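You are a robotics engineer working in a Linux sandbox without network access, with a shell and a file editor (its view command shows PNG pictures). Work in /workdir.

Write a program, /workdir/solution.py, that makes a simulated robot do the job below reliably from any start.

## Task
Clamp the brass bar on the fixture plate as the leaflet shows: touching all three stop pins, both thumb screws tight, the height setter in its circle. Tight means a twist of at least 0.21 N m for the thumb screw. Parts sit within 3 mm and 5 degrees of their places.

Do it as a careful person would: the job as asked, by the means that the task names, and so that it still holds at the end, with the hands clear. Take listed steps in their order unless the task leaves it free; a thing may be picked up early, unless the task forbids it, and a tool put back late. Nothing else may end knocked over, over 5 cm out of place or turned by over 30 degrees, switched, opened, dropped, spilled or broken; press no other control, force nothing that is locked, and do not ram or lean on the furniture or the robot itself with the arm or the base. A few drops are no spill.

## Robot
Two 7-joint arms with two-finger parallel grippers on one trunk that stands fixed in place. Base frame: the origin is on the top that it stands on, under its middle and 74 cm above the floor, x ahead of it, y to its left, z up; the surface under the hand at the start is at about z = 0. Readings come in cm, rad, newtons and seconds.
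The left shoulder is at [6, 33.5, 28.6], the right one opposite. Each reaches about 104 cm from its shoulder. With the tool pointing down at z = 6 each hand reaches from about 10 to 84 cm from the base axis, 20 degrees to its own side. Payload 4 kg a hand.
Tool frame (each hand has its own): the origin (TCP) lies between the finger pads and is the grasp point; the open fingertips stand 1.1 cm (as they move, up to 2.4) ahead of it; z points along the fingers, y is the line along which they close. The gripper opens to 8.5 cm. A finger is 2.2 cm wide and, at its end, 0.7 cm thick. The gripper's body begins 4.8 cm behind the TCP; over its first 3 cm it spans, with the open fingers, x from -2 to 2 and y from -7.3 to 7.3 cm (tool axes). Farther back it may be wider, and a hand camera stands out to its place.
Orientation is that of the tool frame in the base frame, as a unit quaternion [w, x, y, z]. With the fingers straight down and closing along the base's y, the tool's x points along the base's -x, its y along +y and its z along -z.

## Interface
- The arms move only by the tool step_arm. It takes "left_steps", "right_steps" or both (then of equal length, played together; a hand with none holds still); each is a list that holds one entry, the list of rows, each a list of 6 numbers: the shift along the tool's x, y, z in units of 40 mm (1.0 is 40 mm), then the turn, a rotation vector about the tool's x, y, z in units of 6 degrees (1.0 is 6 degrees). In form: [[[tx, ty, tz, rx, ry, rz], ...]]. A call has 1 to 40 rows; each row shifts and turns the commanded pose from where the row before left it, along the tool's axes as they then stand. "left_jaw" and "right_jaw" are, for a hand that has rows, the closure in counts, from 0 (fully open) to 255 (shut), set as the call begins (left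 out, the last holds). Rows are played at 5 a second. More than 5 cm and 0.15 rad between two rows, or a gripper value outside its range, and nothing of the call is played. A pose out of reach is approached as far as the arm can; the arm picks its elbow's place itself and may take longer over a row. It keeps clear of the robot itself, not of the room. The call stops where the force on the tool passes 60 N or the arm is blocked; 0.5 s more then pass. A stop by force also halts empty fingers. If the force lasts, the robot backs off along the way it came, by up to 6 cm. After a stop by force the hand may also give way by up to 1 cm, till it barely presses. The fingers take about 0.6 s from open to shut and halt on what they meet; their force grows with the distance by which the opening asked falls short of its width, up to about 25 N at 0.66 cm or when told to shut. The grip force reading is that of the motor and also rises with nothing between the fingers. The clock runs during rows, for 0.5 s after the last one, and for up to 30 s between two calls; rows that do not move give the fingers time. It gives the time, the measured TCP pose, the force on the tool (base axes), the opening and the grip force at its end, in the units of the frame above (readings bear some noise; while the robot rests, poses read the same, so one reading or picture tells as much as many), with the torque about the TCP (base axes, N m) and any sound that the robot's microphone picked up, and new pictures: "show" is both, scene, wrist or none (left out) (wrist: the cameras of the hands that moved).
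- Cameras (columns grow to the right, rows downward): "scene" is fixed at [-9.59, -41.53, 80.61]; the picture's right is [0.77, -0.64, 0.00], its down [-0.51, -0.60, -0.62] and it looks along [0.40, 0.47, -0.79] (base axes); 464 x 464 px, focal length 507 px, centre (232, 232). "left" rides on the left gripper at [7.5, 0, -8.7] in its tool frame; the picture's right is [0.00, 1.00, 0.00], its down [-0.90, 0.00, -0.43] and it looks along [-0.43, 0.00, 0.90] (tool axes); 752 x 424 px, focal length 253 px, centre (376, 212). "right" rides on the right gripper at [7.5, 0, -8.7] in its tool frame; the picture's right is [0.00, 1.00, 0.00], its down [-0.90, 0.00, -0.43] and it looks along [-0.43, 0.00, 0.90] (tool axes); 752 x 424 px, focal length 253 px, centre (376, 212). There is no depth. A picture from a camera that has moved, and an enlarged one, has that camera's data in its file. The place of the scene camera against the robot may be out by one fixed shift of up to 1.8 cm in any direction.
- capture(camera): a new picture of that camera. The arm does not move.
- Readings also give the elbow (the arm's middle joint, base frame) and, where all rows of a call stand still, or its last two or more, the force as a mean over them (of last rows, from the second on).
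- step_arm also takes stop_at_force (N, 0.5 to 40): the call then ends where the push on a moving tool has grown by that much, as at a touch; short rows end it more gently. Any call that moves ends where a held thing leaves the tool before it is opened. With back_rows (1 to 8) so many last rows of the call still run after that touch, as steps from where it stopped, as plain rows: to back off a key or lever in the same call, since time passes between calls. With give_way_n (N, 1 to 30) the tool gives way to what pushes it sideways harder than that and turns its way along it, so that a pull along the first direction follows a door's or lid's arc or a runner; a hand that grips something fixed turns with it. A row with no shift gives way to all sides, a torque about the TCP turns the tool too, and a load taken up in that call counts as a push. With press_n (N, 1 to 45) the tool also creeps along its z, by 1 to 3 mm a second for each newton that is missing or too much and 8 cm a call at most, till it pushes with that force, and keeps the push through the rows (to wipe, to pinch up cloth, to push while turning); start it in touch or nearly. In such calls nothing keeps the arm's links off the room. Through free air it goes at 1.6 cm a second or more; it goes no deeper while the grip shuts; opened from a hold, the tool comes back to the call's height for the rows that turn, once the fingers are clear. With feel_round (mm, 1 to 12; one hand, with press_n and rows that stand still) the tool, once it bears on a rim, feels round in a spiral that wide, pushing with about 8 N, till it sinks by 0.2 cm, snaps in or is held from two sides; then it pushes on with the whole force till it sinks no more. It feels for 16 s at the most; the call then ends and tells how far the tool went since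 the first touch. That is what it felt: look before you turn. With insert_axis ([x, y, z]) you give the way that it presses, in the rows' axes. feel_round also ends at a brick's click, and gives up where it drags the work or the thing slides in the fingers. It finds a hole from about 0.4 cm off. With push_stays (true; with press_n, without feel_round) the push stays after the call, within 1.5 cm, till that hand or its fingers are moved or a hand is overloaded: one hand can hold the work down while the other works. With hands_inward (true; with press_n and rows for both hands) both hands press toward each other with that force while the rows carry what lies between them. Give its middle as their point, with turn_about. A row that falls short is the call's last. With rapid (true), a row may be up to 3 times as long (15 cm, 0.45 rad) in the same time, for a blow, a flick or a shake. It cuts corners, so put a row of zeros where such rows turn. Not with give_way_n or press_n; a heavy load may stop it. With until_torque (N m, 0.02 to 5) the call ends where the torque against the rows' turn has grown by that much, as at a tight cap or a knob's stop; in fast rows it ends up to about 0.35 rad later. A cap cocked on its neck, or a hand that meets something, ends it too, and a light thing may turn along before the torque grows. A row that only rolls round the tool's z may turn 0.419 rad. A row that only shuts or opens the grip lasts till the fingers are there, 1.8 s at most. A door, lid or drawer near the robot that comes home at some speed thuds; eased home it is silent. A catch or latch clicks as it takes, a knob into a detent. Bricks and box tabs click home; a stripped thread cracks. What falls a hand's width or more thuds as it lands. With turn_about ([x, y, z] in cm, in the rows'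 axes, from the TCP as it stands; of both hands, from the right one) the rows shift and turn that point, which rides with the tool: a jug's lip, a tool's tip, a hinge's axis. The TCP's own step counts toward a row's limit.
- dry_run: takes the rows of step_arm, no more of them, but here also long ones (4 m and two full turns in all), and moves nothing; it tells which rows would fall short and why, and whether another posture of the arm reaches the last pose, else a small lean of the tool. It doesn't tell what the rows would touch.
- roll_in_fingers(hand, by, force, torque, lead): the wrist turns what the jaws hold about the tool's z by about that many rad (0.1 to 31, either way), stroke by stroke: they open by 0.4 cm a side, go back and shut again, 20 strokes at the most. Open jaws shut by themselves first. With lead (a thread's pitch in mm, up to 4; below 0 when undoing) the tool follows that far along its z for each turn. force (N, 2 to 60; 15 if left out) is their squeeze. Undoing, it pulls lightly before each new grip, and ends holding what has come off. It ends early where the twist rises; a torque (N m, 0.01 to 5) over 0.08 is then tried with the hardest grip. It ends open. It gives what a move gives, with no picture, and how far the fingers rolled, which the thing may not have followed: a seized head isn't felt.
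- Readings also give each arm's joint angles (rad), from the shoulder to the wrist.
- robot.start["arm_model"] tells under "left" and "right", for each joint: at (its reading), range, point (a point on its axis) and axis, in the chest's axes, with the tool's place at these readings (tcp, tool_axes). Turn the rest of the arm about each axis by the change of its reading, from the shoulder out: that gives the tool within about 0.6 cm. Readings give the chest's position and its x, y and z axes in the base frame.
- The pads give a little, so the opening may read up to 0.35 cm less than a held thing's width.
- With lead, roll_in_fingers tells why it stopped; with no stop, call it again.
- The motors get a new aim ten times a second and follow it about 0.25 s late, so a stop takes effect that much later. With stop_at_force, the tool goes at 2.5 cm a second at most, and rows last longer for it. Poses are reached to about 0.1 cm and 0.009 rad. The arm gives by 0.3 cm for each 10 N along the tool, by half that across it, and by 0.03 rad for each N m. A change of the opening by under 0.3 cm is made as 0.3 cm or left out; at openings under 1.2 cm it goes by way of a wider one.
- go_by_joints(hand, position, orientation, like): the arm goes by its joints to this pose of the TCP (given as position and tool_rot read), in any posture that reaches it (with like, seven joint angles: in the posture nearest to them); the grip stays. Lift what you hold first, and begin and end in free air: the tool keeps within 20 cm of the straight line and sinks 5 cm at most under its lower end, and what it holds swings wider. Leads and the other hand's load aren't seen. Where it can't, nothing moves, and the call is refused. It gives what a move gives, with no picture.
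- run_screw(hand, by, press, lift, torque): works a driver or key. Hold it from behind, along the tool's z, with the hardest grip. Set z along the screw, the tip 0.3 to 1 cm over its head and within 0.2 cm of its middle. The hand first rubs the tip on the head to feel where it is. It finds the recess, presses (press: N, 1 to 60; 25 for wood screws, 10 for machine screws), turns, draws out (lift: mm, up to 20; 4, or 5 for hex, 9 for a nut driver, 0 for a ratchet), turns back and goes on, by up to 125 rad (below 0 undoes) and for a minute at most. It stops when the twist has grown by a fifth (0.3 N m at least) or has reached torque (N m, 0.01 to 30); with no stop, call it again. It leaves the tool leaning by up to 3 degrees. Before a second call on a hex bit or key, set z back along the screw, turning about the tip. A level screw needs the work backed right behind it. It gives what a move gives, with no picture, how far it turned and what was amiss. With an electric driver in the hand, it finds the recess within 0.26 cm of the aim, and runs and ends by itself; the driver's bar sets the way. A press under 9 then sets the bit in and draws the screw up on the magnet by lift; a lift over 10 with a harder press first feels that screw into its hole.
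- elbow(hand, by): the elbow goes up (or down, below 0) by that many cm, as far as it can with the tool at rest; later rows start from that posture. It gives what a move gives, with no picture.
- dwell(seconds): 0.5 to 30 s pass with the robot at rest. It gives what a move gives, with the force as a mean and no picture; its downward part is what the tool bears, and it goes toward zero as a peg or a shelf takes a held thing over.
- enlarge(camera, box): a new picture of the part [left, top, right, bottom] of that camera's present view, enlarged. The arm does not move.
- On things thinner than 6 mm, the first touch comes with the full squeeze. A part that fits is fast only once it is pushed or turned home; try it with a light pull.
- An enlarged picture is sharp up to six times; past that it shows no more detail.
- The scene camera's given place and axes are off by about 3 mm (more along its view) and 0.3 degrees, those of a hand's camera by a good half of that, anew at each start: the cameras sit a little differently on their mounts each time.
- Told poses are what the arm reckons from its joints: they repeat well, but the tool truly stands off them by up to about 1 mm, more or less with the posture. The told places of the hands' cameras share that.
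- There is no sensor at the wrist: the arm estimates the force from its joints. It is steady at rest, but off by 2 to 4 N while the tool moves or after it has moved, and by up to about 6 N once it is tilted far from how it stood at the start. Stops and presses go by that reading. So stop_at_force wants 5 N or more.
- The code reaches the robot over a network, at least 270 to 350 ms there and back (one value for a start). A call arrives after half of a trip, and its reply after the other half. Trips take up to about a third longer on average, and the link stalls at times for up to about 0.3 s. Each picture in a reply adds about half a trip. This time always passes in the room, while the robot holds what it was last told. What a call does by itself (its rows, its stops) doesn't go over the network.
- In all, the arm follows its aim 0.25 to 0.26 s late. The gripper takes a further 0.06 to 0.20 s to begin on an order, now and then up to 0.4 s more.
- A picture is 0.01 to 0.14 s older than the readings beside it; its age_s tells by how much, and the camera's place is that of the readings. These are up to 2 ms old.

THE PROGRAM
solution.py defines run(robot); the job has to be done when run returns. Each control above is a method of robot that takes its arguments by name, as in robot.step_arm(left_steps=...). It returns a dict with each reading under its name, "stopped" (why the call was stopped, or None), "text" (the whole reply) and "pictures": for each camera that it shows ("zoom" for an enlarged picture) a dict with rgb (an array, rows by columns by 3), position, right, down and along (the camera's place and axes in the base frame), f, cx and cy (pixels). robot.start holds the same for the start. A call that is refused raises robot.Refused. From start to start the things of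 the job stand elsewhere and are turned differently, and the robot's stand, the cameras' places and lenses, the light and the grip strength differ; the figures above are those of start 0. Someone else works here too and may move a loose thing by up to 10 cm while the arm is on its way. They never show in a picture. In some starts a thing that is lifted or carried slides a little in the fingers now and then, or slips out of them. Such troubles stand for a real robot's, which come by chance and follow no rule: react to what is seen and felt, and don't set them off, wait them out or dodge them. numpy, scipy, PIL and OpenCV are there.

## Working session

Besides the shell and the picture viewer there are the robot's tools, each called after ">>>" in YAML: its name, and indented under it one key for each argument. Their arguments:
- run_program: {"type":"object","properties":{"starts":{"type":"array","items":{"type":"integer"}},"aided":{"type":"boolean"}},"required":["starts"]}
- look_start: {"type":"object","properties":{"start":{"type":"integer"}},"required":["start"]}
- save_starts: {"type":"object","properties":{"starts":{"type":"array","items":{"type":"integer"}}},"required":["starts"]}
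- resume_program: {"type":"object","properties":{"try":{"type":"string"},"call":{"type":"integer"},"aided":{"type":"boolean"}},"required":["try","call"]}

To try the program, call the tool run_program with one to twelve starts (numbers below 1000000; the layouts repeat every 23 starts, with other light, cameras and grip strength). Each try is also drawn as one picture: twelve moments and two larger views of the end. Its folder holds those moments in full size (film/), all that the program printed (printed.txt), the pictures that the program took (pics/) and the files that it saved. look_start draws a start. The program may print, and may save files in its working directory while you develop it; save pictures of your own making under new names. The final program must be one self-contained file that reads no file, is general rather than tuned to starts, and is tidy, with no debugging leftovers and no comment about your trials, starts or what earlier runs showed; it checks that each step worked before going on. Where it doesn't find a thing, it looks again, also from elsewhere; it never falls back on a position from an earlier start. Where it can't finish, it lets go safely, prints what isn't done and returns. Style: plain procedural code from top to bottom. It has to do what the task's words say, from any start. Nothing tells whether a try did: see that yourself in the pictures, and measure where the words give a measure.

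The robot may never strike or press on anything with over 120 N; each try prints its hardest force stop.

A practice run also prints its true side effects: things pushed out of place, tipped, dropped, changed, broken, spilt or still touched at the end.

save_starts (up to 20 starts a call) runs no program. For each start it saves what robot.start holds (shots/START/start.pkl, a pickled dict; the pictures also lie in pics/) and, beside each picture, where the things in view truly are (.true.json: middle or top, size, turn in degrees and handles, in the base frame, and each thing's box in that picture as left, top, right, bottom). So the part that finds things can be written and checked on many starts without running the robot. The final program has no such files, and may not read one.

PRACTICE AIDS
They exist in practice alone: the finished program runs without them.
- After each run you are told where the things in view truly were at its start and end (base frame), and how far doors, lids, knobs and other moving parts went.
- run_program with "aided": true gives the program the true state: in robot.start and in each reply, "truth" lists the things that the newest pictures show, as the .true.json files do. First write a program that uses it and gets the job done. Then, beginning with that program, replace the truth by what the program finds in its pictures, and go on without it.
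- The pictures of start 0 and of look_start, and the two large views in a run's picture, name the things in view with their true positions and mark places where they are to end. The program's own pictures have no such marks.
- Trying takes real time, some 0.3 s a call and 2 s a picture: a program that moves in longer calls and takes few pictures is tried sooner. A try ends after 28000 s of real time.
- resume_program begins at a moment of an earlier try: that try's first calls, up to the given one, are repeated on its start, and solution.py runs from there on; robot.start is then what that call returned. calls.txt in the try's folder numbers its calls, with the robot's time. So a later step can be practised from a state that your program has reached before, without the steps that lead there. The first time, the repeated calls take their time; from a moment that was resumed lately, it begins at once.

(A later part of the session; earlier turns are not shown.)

```bash
cd /workdir; cat src/55_parts.py
```

```text
def coloured_section(kind):
    return next(section for section in ROUND[kind] if section[3] == COLOUR[kind])


def coloured_middle(kind, pose):
    return carried(pose, np.mean(coloured_section(kind)[1:3]) * UP) if kind in ROUND else pose[:3, 3]


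def look_alikes(kind, pose):
    """The solids near a part, itself aside, that have much the same colour."""
    solids = tall_solids() + (S['fixed']['plate'] if kind == 'screw' else [])
    for part in S['parts']:
        alike = part['kind'] == kind or {part['kind'], kind} == {'post', 'bar'}
        if alike and part is not S['held'] and np.linalg.norm(part['pose'][:3, 3] - pose[:3, 3]) > 1.0:
            solids += part_solids(part['kind'], part['pose'])
    return nearby(solids, pose[:3, 3])


def overlap(kind, pose, views, screens):
    """From 0 to 1, how well a part's coloured surface and that colour in the pictures coincide.

    Where a thing of the same colour lies behind the part, a match says little.
    """
    solids, middle = part_solids(kind, pose), coloured_middle(kind, pose)
    which = ROUND[kind].index(coloured_section(kind)) if kind in ROUND else 0
    span = np.linalg.norm(solids[which][1][1:] if kind in ROUND else solids[which][1]) + 0.6
    square = span * map_grid((-1, -1), (1.01, 1.01), 0.08).reshape(-1, 2)
    screens, others = nearby(screens, middle), look_alikes(kind, pose)
    rings = np.array([(x, y, r) for x, y, r, colour in RINGS if colour == RING_OF.get(kind)]).reshape(-1, 3)
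    both, either = 0.0, 1e-6
    for view in views:
        eye = camera(view)[:3, 3]
        sight = unit(middle - eye)
        aside = unit(np.cross(sight, camera(view)[:3, 1]))
        rays = unit(middle + square @ np.array([aside, np.cross(sight, aside)]) - eye)
        depths = np.array([ray_depths([solid], eye, rays) for solid in solids])
        covered = np.isfinite(depths[which]) & (depths.argmin(0) == which)
        depth = np.minimum(depths.min(0), np.linalg.norm(middle - eye))
        spots = pixels(view, eye + 10 * rays)
        on_plate = carried(np.linalg.inv(S['plate']), eye + rays * (PLATE_TOP - eye[2]) / rays[:, 2:])
        to_rings = np.linalg.norm(on_plate[:, None, :2] - rings[:, :2], axis=2) - rings[:, 2]
        blur = 2.0 * np.linalg.norm(middle - eye) / view['f']
        shown = (in_picture(view, spots) & (ray_depths(screens + view['screens'], eye, rays) > depth - 0.1)
                 & (np.abs(to_rings + 0.18) > 0.2 + blur).all(1))
        telling = shown & np.isinf(ray_depths(others, eye, rays))
        vague = shown & covered & ~telling
        shade = shades(view, spots[None])[0]
        if kind == 'screw' and (telling & ~covered).any():
            shade -= min(np.median(shade[telling & ~covered, 1]) - 0.1, 0)
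        alike = likeness(COLOUR[kind], shade)
        both += np.minimum(alike, covered)[telling].sum() + 0.12 * alike[vague].sum()
        either += max(np.maximum(alike, covered)[telling].sum() + 0.25 * vague.sum(), 0.25 * covered.sum())
    return both / either


def resting_pose(kind, spot, floor, tilt, yaw):
    """A part at rest on a floor, tipped toward yaw, with its coloured section over a spot."""
    if kind in FLAT:
        return frame([*spot[:2], floor + FLAT[kind][2]], turn(yaw * UP))
    axes = turn(yaw * UP) @ turn([0, tilt, 0])
    height = max(r * np.sin(tilt) - z * np.cos(tilt) for r, *ends, _ in ROUND[kind] for z in ends)
    middle = np.array(spot[:2]) - np.mean(coloured_section(kind)[1:3]) * axes[:2, 2]
    return frame([*middle, floor + height], axes)


def floors_at(kind, spot, solids):
    """The heights at which a part may stand near a spot: on the bench, on a thing or in a hole."""
    floors = {0.0}
    for pose, half, is_round in solids:
        top = round(pose[2, 3] + half[2], 1)
        gap = distance_to([(pose, half, is_round)], np.array([[*spot[:2], pose[2, 3]]]))[0]
        if not is_round and top < 5 and half[1] < 20 and gap < 1.0:
            floors.add(top)
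            if top > 1.9 and kind in SINKS:
                floors.add(top - SINKS[kind])
            if gap < -0.7:
                floors.discard(0.0)
    return sorted(floors)


def shank_contrast(pose, views, screens):
    """From 0 to 1, how well a screw's shank stands out from what lies to both sides of it."""
    along, found = carried(pose, np.outer(np.linspace(-2.8, 0.7, 15), UP)), [0.25] * 4
    screens = nearby(screens, pose[:3, 3]) + part_solids('screw', pose)[2:]
    for view in views:
        eye = camera(view)[:3, 3]
        across = np.outer(np.linspace(-0.8, 0.8, 13), unit(np.cross(pose[:3, 2], pose[:3, 3] - eye)))
        spots = pixels(view, along[:, None] + across)
        shown = in_picture(view, spots).all(1) & ~hidden(screens + view['screens'], along + 0.4 * UP, eye)
        light = shades(view, spots)[shown, :, 1]
        inner, sides = light[:, 3:-3], light[:, [0, -1]]
        ridge = np.maximum(inner.max(1) - sides.max(1), 0) + np.maximum(sides.min(1) - inner.min(1), 0)
        found += list(ramp(ridge, 0.03, 0.25))
    return np.mean(found)


def certainty(kind, pose, agreement, views, screens):
    """From 0 to 1, how surely pictures show a part at a pose where its edges agree this well.

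    Colour tells nothing of a strap on the grey bench, nor of a screw that stands over the black plate.
    """
    if kind == 'strap':
        return agreement
    if kind == 'screw' and is_upright(pose):
        return max(agreement - 0.15, 0)
    if kind == 'screw':
        agreement *= shank_contrast(pose, views, screens) if pose[2, 2] > -0.9 else 0.7
    odds = 0.8 if kind != 'button' and pose[2, 2] < -0.9 else 1.0
    return odds * agreement * overlap(kind, pose, views, screens)


def settle(kind, pose, views, screens, reaches):
    """Fit a part that rests on its floor; gives its pose and how sure that is."""
    on_end = kind in ROUND and abs(pose[2, 2]) > 0.9
    pose, agreement = fit(kind, pose, views, (1, 1, 1e-3, 1e-4, 1e-4, 1e-4 if on_end else 0.4), reaches,
                          screens, pivot=coloured_middle(kind, pose))
    return pose, certainty(kind, pose, agreement, views, screens)


def polished(pose, score, views, screens):
    """A lying screw's pose set right by its sharp edges alone, since shadows beside it pass for its colour."""
    if abs(pose[2, 2]) > 0.9 or score < 0.015:
        return pose, score
    knob, axis = coloured_middle('screw', pose), pose[:3, 2]
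    floor = pose[2, 3] - resting_pose('screw', knob, 0, np.arccos(axis[2]), 0)[2, 3]
    starts = [resting_pose('screw', knob + along * axis, floor, tilt, heading(axis) + skew)
              for tilt in np.radians(TILTS['screw'][:2]) for along in np.linspace(-0.7, 0.7, 5)
              for skew in np.linspace(-0.24, 0.24, 7)]
    for reaches in (0.25, 0.2, 0.15), (0.2, 0.15, 0.12, 0.1, 0.1):
        tries = [fit('screw', start, views, (1, 1, 1e-3, 1e-4, 1e-4, 0.4), reaches, screens) for start in starts]
        tries.sort(key=lambda item: -item[1])
        starts = [item for item, _ in tries[:8]]
    return tries[0][0], max(score, certainty('screw', *tries[0], views, screens))


def identify(kind, spot, views, screens, yaw=0.0):
    """Try each way that a part can rest near a spot; gives the best pose and its score."""
    views = nearest_views(views, np.array(spot), 4)
    if not views:
        return None, 0.0
    if kind in FLAT:
        ways = [(0, yaw), (0, yaw + PI)] if kind == 'strap' else [(0, yaw)]
    else:
        yaws = np.arange(0, PI if kind == 'pin' else 2 * PI, PI / 10 if kind == 'screw' else PI / 6)
        ways = [(tilt, yaw) for tilt in np.radians(TILTS[kind]) for yaw in (yaws if np.sin(tilt) > 0.5 else [0])]
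    poses = [resting_pose(kind, spot, floor, *way) for floor in floors_at(kind, spot, screens) for way in ways]
    poses += [goal for name, goal in goals() if name == kind == 'screw' and np.linalg.norm(goal[:2, 3] - spot[:2]) < 1]
    tries = [settle(kind, pose, views[:2], screens, (0.6, 0.35, 0.2)) for pose in poses]
    tries.sort(key=lambda item: -item[1])
    tries = [settle(kind, pose, views, screens, (0.5, 0.4, 0.3, 0.2, 0.15, 0.12)) for pose, _ in tries[:4]]
    best = max(tries, key=lambda item: item[1])
    return polished(*best, views, screens) if kind == 'screw' else best


def strap_features(shade):
    """Edges by direction, and dark spots the size of a strap's holes."""
    light = shade.mean(2)
    dx, dy = np.gradient(cv2.GaussianBlur(light, (0, 0), 0.6))
    soft = 1 / (dx * dx + dy * dy + 0.05 ** 2)
    dark = ramp(cv2.GaussianBlur(light, (0, 0), 3) - cv2.GaussianBlur(light, (0, 0), 0.8), 0, 0.4)
    return np.dstack([dx * dx * soft, dx * dy * soft, dy * dy * soft, dark])


def flat_candidates(kind, views, grid):
    """Places and yaws at which the pictures suggest a bar or a strap."""
    top = 2 * FLAT[kind][2]
    if kind == 'bar':
        layer = overhead(views, grid, top, lambda shade: likeness('yellow', shade))[0][..., 0]
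        pose = find_block(kind, layer, grid, top)[0]
        return [(pose[:3, 3], heading(pose[:3, 0]))]
    xx, xy, yy, dark = np.moveaxis(overhead(views, grid, top, strap_features)[0], 2, 0)

    def layers(yaw):
        c, s = np.cos(yaw), np.sin(yaw)
        along = c * c * xx + 2 * c * s * xy + s * s * yy
        return [xx + yy - 2 * along, 2 * along - xx - yy, dark]

    template = rim_points(FLAT[kind], 0, 0, 1) + [(x, 0, 2) for x in STRAP_HOLES] * 7
    score, yaw = match(layers, template, np.radians(np.arange(-180, 180, 5)))
    fixtures = [solid for name in ('plate', 'tray', 'rack') for solid in S['fixed'].get(name, [])]
    score[distance_to(fixtures + tall_solids(), np.dstack([grid, 0 * score + top])) < 0.8] = 0
    return [(np.array([*grid[cell], top]), yaw[cell]) for cell in peaks(score, 2.0, 0.25, 5)]


def dark_patches(shade):
    """Where a map is dark and grey, shadows and things wider than a knob aside."""
    light = shade[..., 1]
    around = cv2.morphologyEx(light, cv2.MORPH_CLOSE, cv2.getStructuringElement(cv2.MORPH_ELLIPSE, (21, 21)))
    return ramp(around - light, 0.3, 0.8) * likeness('steel', shade)


def colour_feature(kind):
    return dark_patches if kind == 'screw' else lambda shade: likeness(COLOUR[kind], shade)


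def round_candidates(kind, views, grid):
    """The places at which the pictures agree on a part's colour."""
    heights = {'screw': (1.5, 3.7), 'setter': (0.3, 2.0)}.get(kind, (0.8, 1.8, 3.4))
    radius = coloured_section(kind)[0]
    off = np.linalg.norm(map_grid((-2, -2), (2.01, 2.01), CELL), axis=2)
    kernel = np.exp(-((off - radius) / 0.35) ** 2 if kind == 'setter' else -(off / radius / 0.7) ** 2)
    layers = [overhead(views, grid, height, colour_feature(kind))[0][..., 0] for height in heights]
    blobs = np.stack([cv2.filter2D(layer, -1, kernel / kernel.sum()) for layer in layers])
    for ring in holes_for(kind) if kind in RING_OF else []:
        blobs[:, np.linalg.norm(grid - ring[:2], axis=2) < 1.7] = 0
    for blob, height in zip(blobs, heights):
        blob[distance_to(bench_solids(), np.dstack([grid, 0 * blob + height]), 1.0) < 0.3] = 0
    if kind == 'screw':
        footprint = [box(S['plate'], (*FLAT['plate'][:2], 50))]
        blobs[1, distance_to(footprint + S['fixed'].get('tray', []), np.dstack([grid, 0 * blobs[0] + 1])) > -1.0] = 0
        blobs[0, distance_to(footprint, np.dstack([grid, 0 * blobs[0]])) < 1.0] = 0
    spots = [np.array([*grid[cell], heights[blobs[:, cell[0], cell[1]].argmax()]])
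             for cell in peaks(blobs.max(0), 2 * radius, 0.04, missing(kind) + 3)]
    spots += [coloured_middle(kind, goal) for name, goal in goals() if name == kind and name in RING_OF
              and (goal[:2, 3] > grid[0, 0]).all() and (goal[:2, 3] < grid[-1, -1]).all()]
    return [(spot, 0.0) for spot in spots]


def strongest_colour(kind, pose, views):
    """The spot within a few cm of a round part at which pictures show most of its colour."""
    middle = coloured_middle(kind, pose)
    grid = map_grid(middle[:2] - 6, middle[:2] + 6, CELL)
    layer = overhead(views, grid, middle[2], colour_feature(kind))[0][..., 0]
    layer = ndimage.gaussian_filter(layer, 0.7 * coloured_section(kind)[0] / CELL, mode='constant')
    layer[np.linalg.norm(grid - middle[:2], axis=2) > 3] = 0
    return np.array([*grid[np.unravel_index(layer.argmax(), layer.shape)], middle[2]])


def holes_for(kind):
    return [carried(S['plate'], [x, y, PLATE_TOP / 2]) for x, y, _, colour in RINGS if colour == RING_OF[kind]]


def missing(kind):
    return WANTED[kind] - sum(part['kind'] == kind for part in S['parts'])


def doubts(kind, pose):
    """How often a close look has failed to show such a part at this place."""
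    return sum(item == kind and np.linalg.norm(place - pose[:3, 3]) < 1.5 for item, place in S['doubted'])


def find_parts(views, low, high, strictness=1.0):
    """Add the missing parts that the pictures show in this stretch of the bench."""
    grid = map_grid(np.maximum(low, S['bench'][0]), np.minimum(high, S['bench'][1]), CELL)
    for kind in ('bar', 'strap', 'setter', 'post', 'button', 'pin', 'screw'):
        if missing(kind) == 0 or grid.size == 0:
            continue
        screens = bench_solids()
        places = (round_candidates if kind in ROUND else flat_candidates)(kind, views, grid)
        tries = [identify(kind, spot, views, screens, yaw) for spot, yaw in places]
        note('tries', kind, [(pose, round(score, 2)) for pose, score in tries if score > 0.05])
        for pose, score in sorted(tries, key=lambda item: -item[1]):
            if (missing(kind) and score > 0 and score > strictness * SURE[kind] * (1 + 0.5 * doubts(kind, pose))
                    and distance_to(bench_solids(), coloured_middle(kind, pose)[None])[0] > 0.1):
                S['parts'].append({'kind': kind, 'pose': pose, 'home': None})


def overview(shift=0.0):
    """Pictures of the whole bench from both hands."""
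    views = []
    for hand, side in SIDE.items():
        set_jaw(hand, 0)
        for x, y, yaw, tilt in STATIONS:
            if go_to(hand, frame([x + shift, y * side, 30], hand_axes(np.radians(yaw * side), np.radians(tilt)))):
                views.append(wide_view(hand))
    return views


def survey():
    """Find the room, the plate and the parts; tells whether the plate was found."""
    views = []
    for shift in (0, 3):
        views += overview(shift)
        for hand in SIDE:
            balance_white(hand, views)
        measure_room(views)
        if find_fixtures(views):
            find_parts(views, *S['bench'])
            return True
    return False


def viewpoints(place, count):
    """Bring a hand over a place on the bench from several sides in turn, and name it each time."""
    axes = [hand_axes(yaw, tilt) for yaw in np.arange(0, 2 * PI, PI / 6) for tilt in (0, 0.3, -0.3, 0.6)]
    tools = np.array([frame([*place[:2], 1] - 19 * item[:, 2], item) for item in axes])
    used = np.zeros(len(tools))
    for _ in range(count + 2):
        merit = np.array([merits(hand, tools, 0 * UP, opening(hand), bench_solids(), 0) - used
                          - 0.1 * np.abs(posture(hand, tools)[0] - joints(hand)).max(1)
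                          - 0.02 * np.linalg.norm(tool_pose(hand)[:3, 3] - place) for hand in SIDE])
        which, i = np.unravel_index(merit.argmax(), merit.shape)
        if count == 0 or not np.isfinite(merit[which, i]):
            break
        used += 3 * np.abs(tools[:, :3, 1] @ tools[i, :3, 1]) ** 2
        if go_to(list(SIDE)[which], tools[i]):
            count -= 1
            yield list(SIDE)[which]


def look_round(place):
    """Look again at the loose parts round a place, and for the missing ones."""
    note('look round', place)
    views = [wide_view(hand) for hand in viewpoints(place, 2)]
    for part in list(S['parts']):
        spot = coloured_middle(part['kind'], part['pose'])
        if part['home'] is None and np.linalg.norm(spot - place) < 14 and nearest_views(views, spot, 1):
            score = settle(part['kind'], part['pose'], views, bench_solids([part]), (0.3, 0.2, 0.15))[1]
            if score < 0.6 * SURE[part['kind']]:
                forget(part)
    if views:
        find_parts(views, place[:2] - 18, place[:2] + 18)


def forget(part):
    note('forget', part['kind'], part['pose'])
    S['parts'] = [item for item in S['parts'] if item is not part]
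```

```bash
cd /workdir; cat src/60_plan.py
```

```text
# ---------------------------------------------------------------- choosing grasps

def top_of(solid):
    return solid[0][2, 3] + np.abs(solid[0][2, :3]) @ solid[1]


def floor_under(pose, solids):
    """The height of what a part at this pose rests on."""
    column = pose[:3, 3] - np.outer(np.arange(0, 5, 0.5), UP)
    return max([0.0] + [top_of(solid) for solid in solids
                        if top_of(solid) < pose[2, 3] + 0.2 and distance_to([solid], column).min() < 0])


def is_upright(pose):
    return pose[2, 2] > 0.9


def variants(kind, pose):
    """The poses, all with a level y axis, that a part's symmetry makes the same as this one."""
    if kind == 'strap':
        return [pose]
    step = PI / 12 if kind in ROUND and abs(pose[2, 2]) > 0.9 else PI
    poses = [pose @ frame(0, turn(angle * UP)) for angle in np.arange(0, 2 * PI, step)]
    return poses + [item @ frame(0, turn([0, PI, 0])) for item in poses if kind == 'pin' and step == PI]


def pinches(kind, pose, floor, cramped):
    """Where fingers can close on a part: its pose, their lowest point, their line, the width, a cost."""
    found = []
    for variant in variants(kind, pose):
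        across, on_end = variant[:3, 1], kind in ROUND and abs(pose[2, 2]) > 0.9
        places = [(carried(variant, [along, 0, 0]) if kind in FLAT else coloured_middle(kind, variant),
                   across, WIDTH[kind], 0.25 * rank) for rank, along in enumerate(HOLD_AT[kind])]
        if cramped and kind == 'screw' and not on_end:
            places.append((carried(variant, -0.3 * UP), across, 0.8, 0.3))
        elif cramped and kind in ROUND and not on_end:
            places.append((variant[:3, 3].copy(), variant[:3, 2], 2 * ROUND[kind][-1][2] + 0.3, 0.3))
        for low, line_of, width, cost in places:
            if on_end and is_upright(pose):
                low = carried(variant, HOLD_AT[kind][0] * UP)
            else:
                low[2] = max(floor + 0.25, low[2] - 1.2)
            for skew in (0, 0.3, -0.3) if cramped and not on_end else (0,):
                for side in (1, -1) if kind == 'strap' or line_of is not across else (1,):
                    found.append((variant, low, heading(side * line_of) + skew,
                                  width + 1.5 * abs(skew), cost + 2 * abs(skew)))
    return found


def grasps(kind, pose, floor, cramped):
    """Ways to take a part. In a cramped place these include skewed, off-centre and rolled ones."""
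    found = []
    for variant, low, line_of, width, cost in pinches(kind, pose, floor, cramped):
        rolls = (0, 0.15, -0.15) if cramped and 2 < width < 4 else (0,)
        for tilt, shift, roll in itertools.product(np.radians([0, 15, 30, 40, 50, 60, -15, -30, -40]),
                                                   (0, 0.7, -0.7) if cramped else (0,), rolls):
            ahead, lean = hand_axes(line_of + PI / 2)[:, 0], np.sin(tilt)
            axes = turn(roll * ahead) @ hand_axes(line_of + PI / 2, tilt)
            tip = (low + shift * ahead + 1.1 * lean * axes[:, 0]
                   + (1.1 * abs(lean) * (1 - abs(lean)) + abs(roll) * (width / 2 + 1)) * UP)
            tool = frame(tip - tip_ahead(width) * axes[:, 2], axes)
            found.append({'pick': tool, 'grip': np.linalg.inv(tool) @ variant, 'width': width,
                          'open': width + (0.7 if cramped else PLAY), 'cramped': cramped,
                          'away': -HOVER * axes[:, 2] if cramped else HOVER * UP,
                          'merit': -cost - 0.7 * abs(shift) - 3 * abs(roll)})
    return found


def resting_arm(hand):
    return arm_solids(hand, posture_at(hand, rest_pose(hand)))


def avoid(hand, pose):
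    """Keep later plans away from a tool pose that did not serve."""
    note('avoided', hand, pose)
    S['avoided'].append((hand, pose))


def merits(hand, tools, aways, width, solids, floor):
    """How good each tool pose is to come down to; minus infinity where that cannot be done."""
    solids = [solid for solid in solids if top_of(solid) > floor + 0.05] + resting_arm(other(hand))
    lowest, possible = posture(hand, tools)
    for change in [tools - pose for name, pose in S['avoided'] if name == hand]:
        possible &= (np.linalg.norm(change[:, :3, 3], axis=1) > 2.5) | (np.abs(change[:, :3, :3]).max((1, 2)) > 0.2)
    gaps = np.where(possible & (tools[:, 2, 2] < -0.46), 1.4, -np.inf)
    for share in (0, 0.3, 0.6, 1):
        alive = np.flatnonzero(gaps > 0.15)
        if len(alive) == 0:
            break
        q, possible = posture(hand, shifted(tools, share * aways)[alive])
        possible &= np.abs(q - lowest[alive]).max(1) < 0.7
        gap = clearance(hand, q, width, solids, floor=floor) - 0.4 * share ** 2
        gaps[alive] = np.where(possible, np.minimum(gaps[alive], gap), -np.inf)
    strain = ramp(np.minimum(lowest - JOINT_LOW, JOINT_HIGH - lowest), 0.2, 0).sum(1)
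    return np.where(gaps > 0.15, 3 * np.sqrt(np.abs(gaps)) + 2 * tools[:, 2, 2] ** 2 - 0.5 * strain, -np.inf)


def pick_options(kind, pose, solids, cramped=False):
    """For each hand and each way to hold a part, the best way to pick it up."""
    floor = floor_under(pose, solids)
    ways, options = grasps(kind, pose, floor, cramped), []
    for hand, width in itertools.product(SIDE, {way['open'] for way in ways}):
        group = [way for way in ways if way['open'] == width]
        tools, aways = (np.array([way[key] for way in group]) for key in ('pick', 'away'))
        change = shifted(tools, aways) - tool_pose(hand)
        travel = np.linalg.norm(change[:, :3, 3], axis=1) / 3 + 2 * np.linalg.norm(change[:, :3, :3], axis=(1, 2))
        merit = merits(hand, tools, aways, width, solids, floor) - 0.5 * np.minimum(travel, 1) - 0.02 * travel
        options += [dict(way, hand=hand, merit=way['merit'] + gain)
                    for way, gain in zip(group, merit) if np.isfinite(gain)]
    best = {}
    for option in sorted(options, key=lambda item: -item['merit']):
        best.setdefault((option['hand'], *np.round(option['grip'][:3, 2:].ravel(), 2)), option)
    return list(best.values())[:12 if cramped else None]


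def transfer(kind, picks, target, solids, final):
    """The best of the picks from which the part can be put down at a target, or None."""
    poses = np.array(variants(kind, target))
    moves = []
    for hand in SIDE:
        usable = [pick for pick in picks if pick['hand'] == hand and (not final or suits(kind, pick['grip']))]
        if not usable:
            continue
        tools = np.concatenate([poses @ np.linalg.inv(pick['grip']) for pick in usable])
        if kind in ROUND and abs(target[2, 2]) < 0.9:
            tips = tools[:, 2, 3] + tip_ahead(WIDTH[kind]) * tools[:, 2, 2] - 1.1 * np.abs(tools[:, 2, 0])
            tools[:, 2, 3] += np.clip(0.22 - tips, 0, 0.5)
        starts = np.repeat(posture(hand, np.array([pick['pick'] for pick in usable]))[0], len(poses), 0)
        merit = (merits(hand, tools, HOVER * UP, usable[0]['open'], solids, floor_under(target, solids))
                 + np.repeat([pick['merit'] for pick in usable], len(poses))
                 + 2 * final * tools[:, 2, 2] ** 2 - 0.05 * np.abs(posture(hand, tools)[0] - starts).max(1))
        i = merit.argmax()
        if np.isfinite(merit[i]):
            moves.append(dict(usable[i // len(poses)], place=tools[i], target=poses[i % len(poses)],
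                              merit=merit[i], final=final))
    return max(moves, key=lambda move: move['merit'], default=None)


def suits(kind, grip):
    """Whether a part so held can be fitted: straight below the hand, a screw also toward the camera."""
    return grip[2, 2] < -0.99 or (kind == 'screw' and grip[2, 2] < -0.6 and grip[0, 2] < 0)


def free_spots(kind, solids):
    """A few open places on the bench that both hands reach."""
    grid = map_grid((12, -40), (56, 40), CELL * 4)
    points = np.dstack([grid, np.full(grid.shape[:2], 0.5)])
    room = distance_to(solids, points, 10.0)
    score = room - 0.04 * np.linalg.norm(grid - S['plate'][:2, 3], axis=2)
    for hand in SIDE:
        reach = np.linalg.norm(grid - shoulder(hand)[:2], axis=2)
        score -= 3 * ramp(reach, 31, 25) + 3 * ramp(reach, 62, 68)
    score[room < (7.0 if kind in ('bar', 'strap', 'screw') else 4.0)] = -np.inf
    return [grid[cell] for cell in peaks(score, 7 * CELL, -20, 7)]


def resting_poses(kind, spot, tilt):
    lying = kind in FLAT or np.sin(tilt) > 0.5
    return [resting_pose(kind, spot, 0, tilt, yaw) for yaw in np.arange(8 if lying else 1) * PI / 4]


def leads_on(kind, pose, goal, solids):
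    """Whether a part at this pose can be fitted, or else be turned a quarter nearer to upright."""
    picks = pick_options(kind, pose, solids)
    if is_upright(pose) or (kind == 'screw' and pose[2, 2] > -0.9):
        return bool(transfer(kind, picks, goal, solids, True))
    return any(transfer(kind, picks, target, solids, False)
               for target in resting_poses(kind, pose[:2, 3], PI / 2 * (pose[2, 2] < -0.9)))


def staging(kind, picks, tilt, goal, solids):
    """A move that leaves a part at this tilt on an open place from where it can go on, or None."""
    for spot in free_spots(kind, solids) if picks else []:
        moves = [transfer(kind, picks, target, solids, False) for target in resting_poses(kind, spot, tilt)]
        for move in sorted(filter(None, moves), key=lambda item: -item['merit']):
            if goal is None or leads_on(kind, move['target'], goal, solids):
                return move
    return None


def best_move(part, goal, solids):
    """The next move of a part: to its goal, else to an open place from where the goal is nearer.

    With no goal, it is only moved out of the way.
    """
    kind = part['kind']
    picks = pick_options(kind, part['pose'], solids)
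    move = transfer(kind, picks, goal, solids, True) if picks and goal is not None else None
    present = np.arccos(np.clip(part['pose'][2, 2], -1, 1))
    for tilt in [angle for angle in np.radians(TILTS.get(kind, (0,))) if angle in (0, PI / 2)] + [present]:
        move = move or staging(kind, picks, tilt, goal, solids)
    return move or staging(kind, pick_options(kind, part['pose'], solids, True), present, goal, solids)


def hover_of(move):
    return shifted(move['pick'], move['away'])


def plan(part, goal, ignored=()):
    """The best move of a part for which the arm finds its way there and on, or None."""
    solids = bench_solids([part, *ignored])
    for _ in range(8):
        move = best_move(part, goal, solids)
        if move is None:
            break
        hand = move['hand']
        room, load = solids + resting_arm(other(hand)), load_spheres(part['kind'], move['grip'])
        rest, pick, place = (posture_at(hand, pose) for pose in
                             (rest_pose(hand), hover_of(move), shifted(move['place'], HOVER * UP)))
        if not route(hand, pick, rest, move['open'], room, load):
            avoid(hand, move['pick'])
        elif not route(hand, pick, place, move['width'], room, load):
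            avoid(hand, move['place'])
        else:
            return move
    return None


def next_move(kind, goal):
    """The part to move next for a step, and how: one of this kind, else one that is in the way."""
    loose = [part for part in S['parts'] if part['home'] is None]
    blocked = [part for part in loose if floor_under(part['pose'], S['fixed']['plate']) > 0]
    options = [(part, plan(part, goal if part['kind'] == kind else None)) for part in blocked]
    if not any(move for _, move in options):
        options = [(part, plan(part, goal)) for part in loose if part['kind'] == kind and not is_buried(part)]
    options = [(part, move) for part, move in options if move]
    if options:
        return max(options, key=lambda item: item[1]['merit'] + 10 * item[1]['final'] - 10 * item[1]['cramped']
                   - 4 * max(item[0].get('moves', 0) - 2, 0))
    for part in [part for part in loose if part['kind'] == kind]:
        apart = [np.linalg.norm(item['pose'][:3, 3] - part['pose'][:3, 3]) for item in loose]
        near = [loose[i] for i in np.argsort(apart)[1:] if apart[i] < 22]
        for count in range(1, len(near) + 1):
            if plan(part, goal, near[:count]):
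                for blocker in near[count - 1::-1]:
                    move = plan(blocker, None)
                    if move:
                        return blocker, move
                break
    return None, None


def is_buried(part):
    """Whether another part rests on this one."""
    solids = part_solids(part['kind'], part['pose'])
    return any(floor_under(item['pose'], solids) > 0 for item in S['parts'] if item is not part)


def goals():
    """The leaflet's steps up to the thumb screws: each part's kind and its pose on the plate."""
    steps = []
    for kind in SINKS:
        height = ROUND[kind][-1][2] - SINKS[kind]
        steps += [(kind, frame(hole + height * UP)) for hole in holes_for(kind)]
    steps.append(('bar', S['plate'] @ frame([0, 0, 2.6], turn(PI / 2 * UP))))
    steps += [('strap', S['plate'] @ frame([0, 7.9 * s, 3.8], turn(s * PI / 2 * UP))) for s in (-1, 1)]
    steps += [('screw', S['plate'] @ frame([0, 7.6 * s, 4.0])) for s in (-1, 1)]
    return steps + [('setter', S['plate'] @ frame([0, 0, 4.2]))]
```

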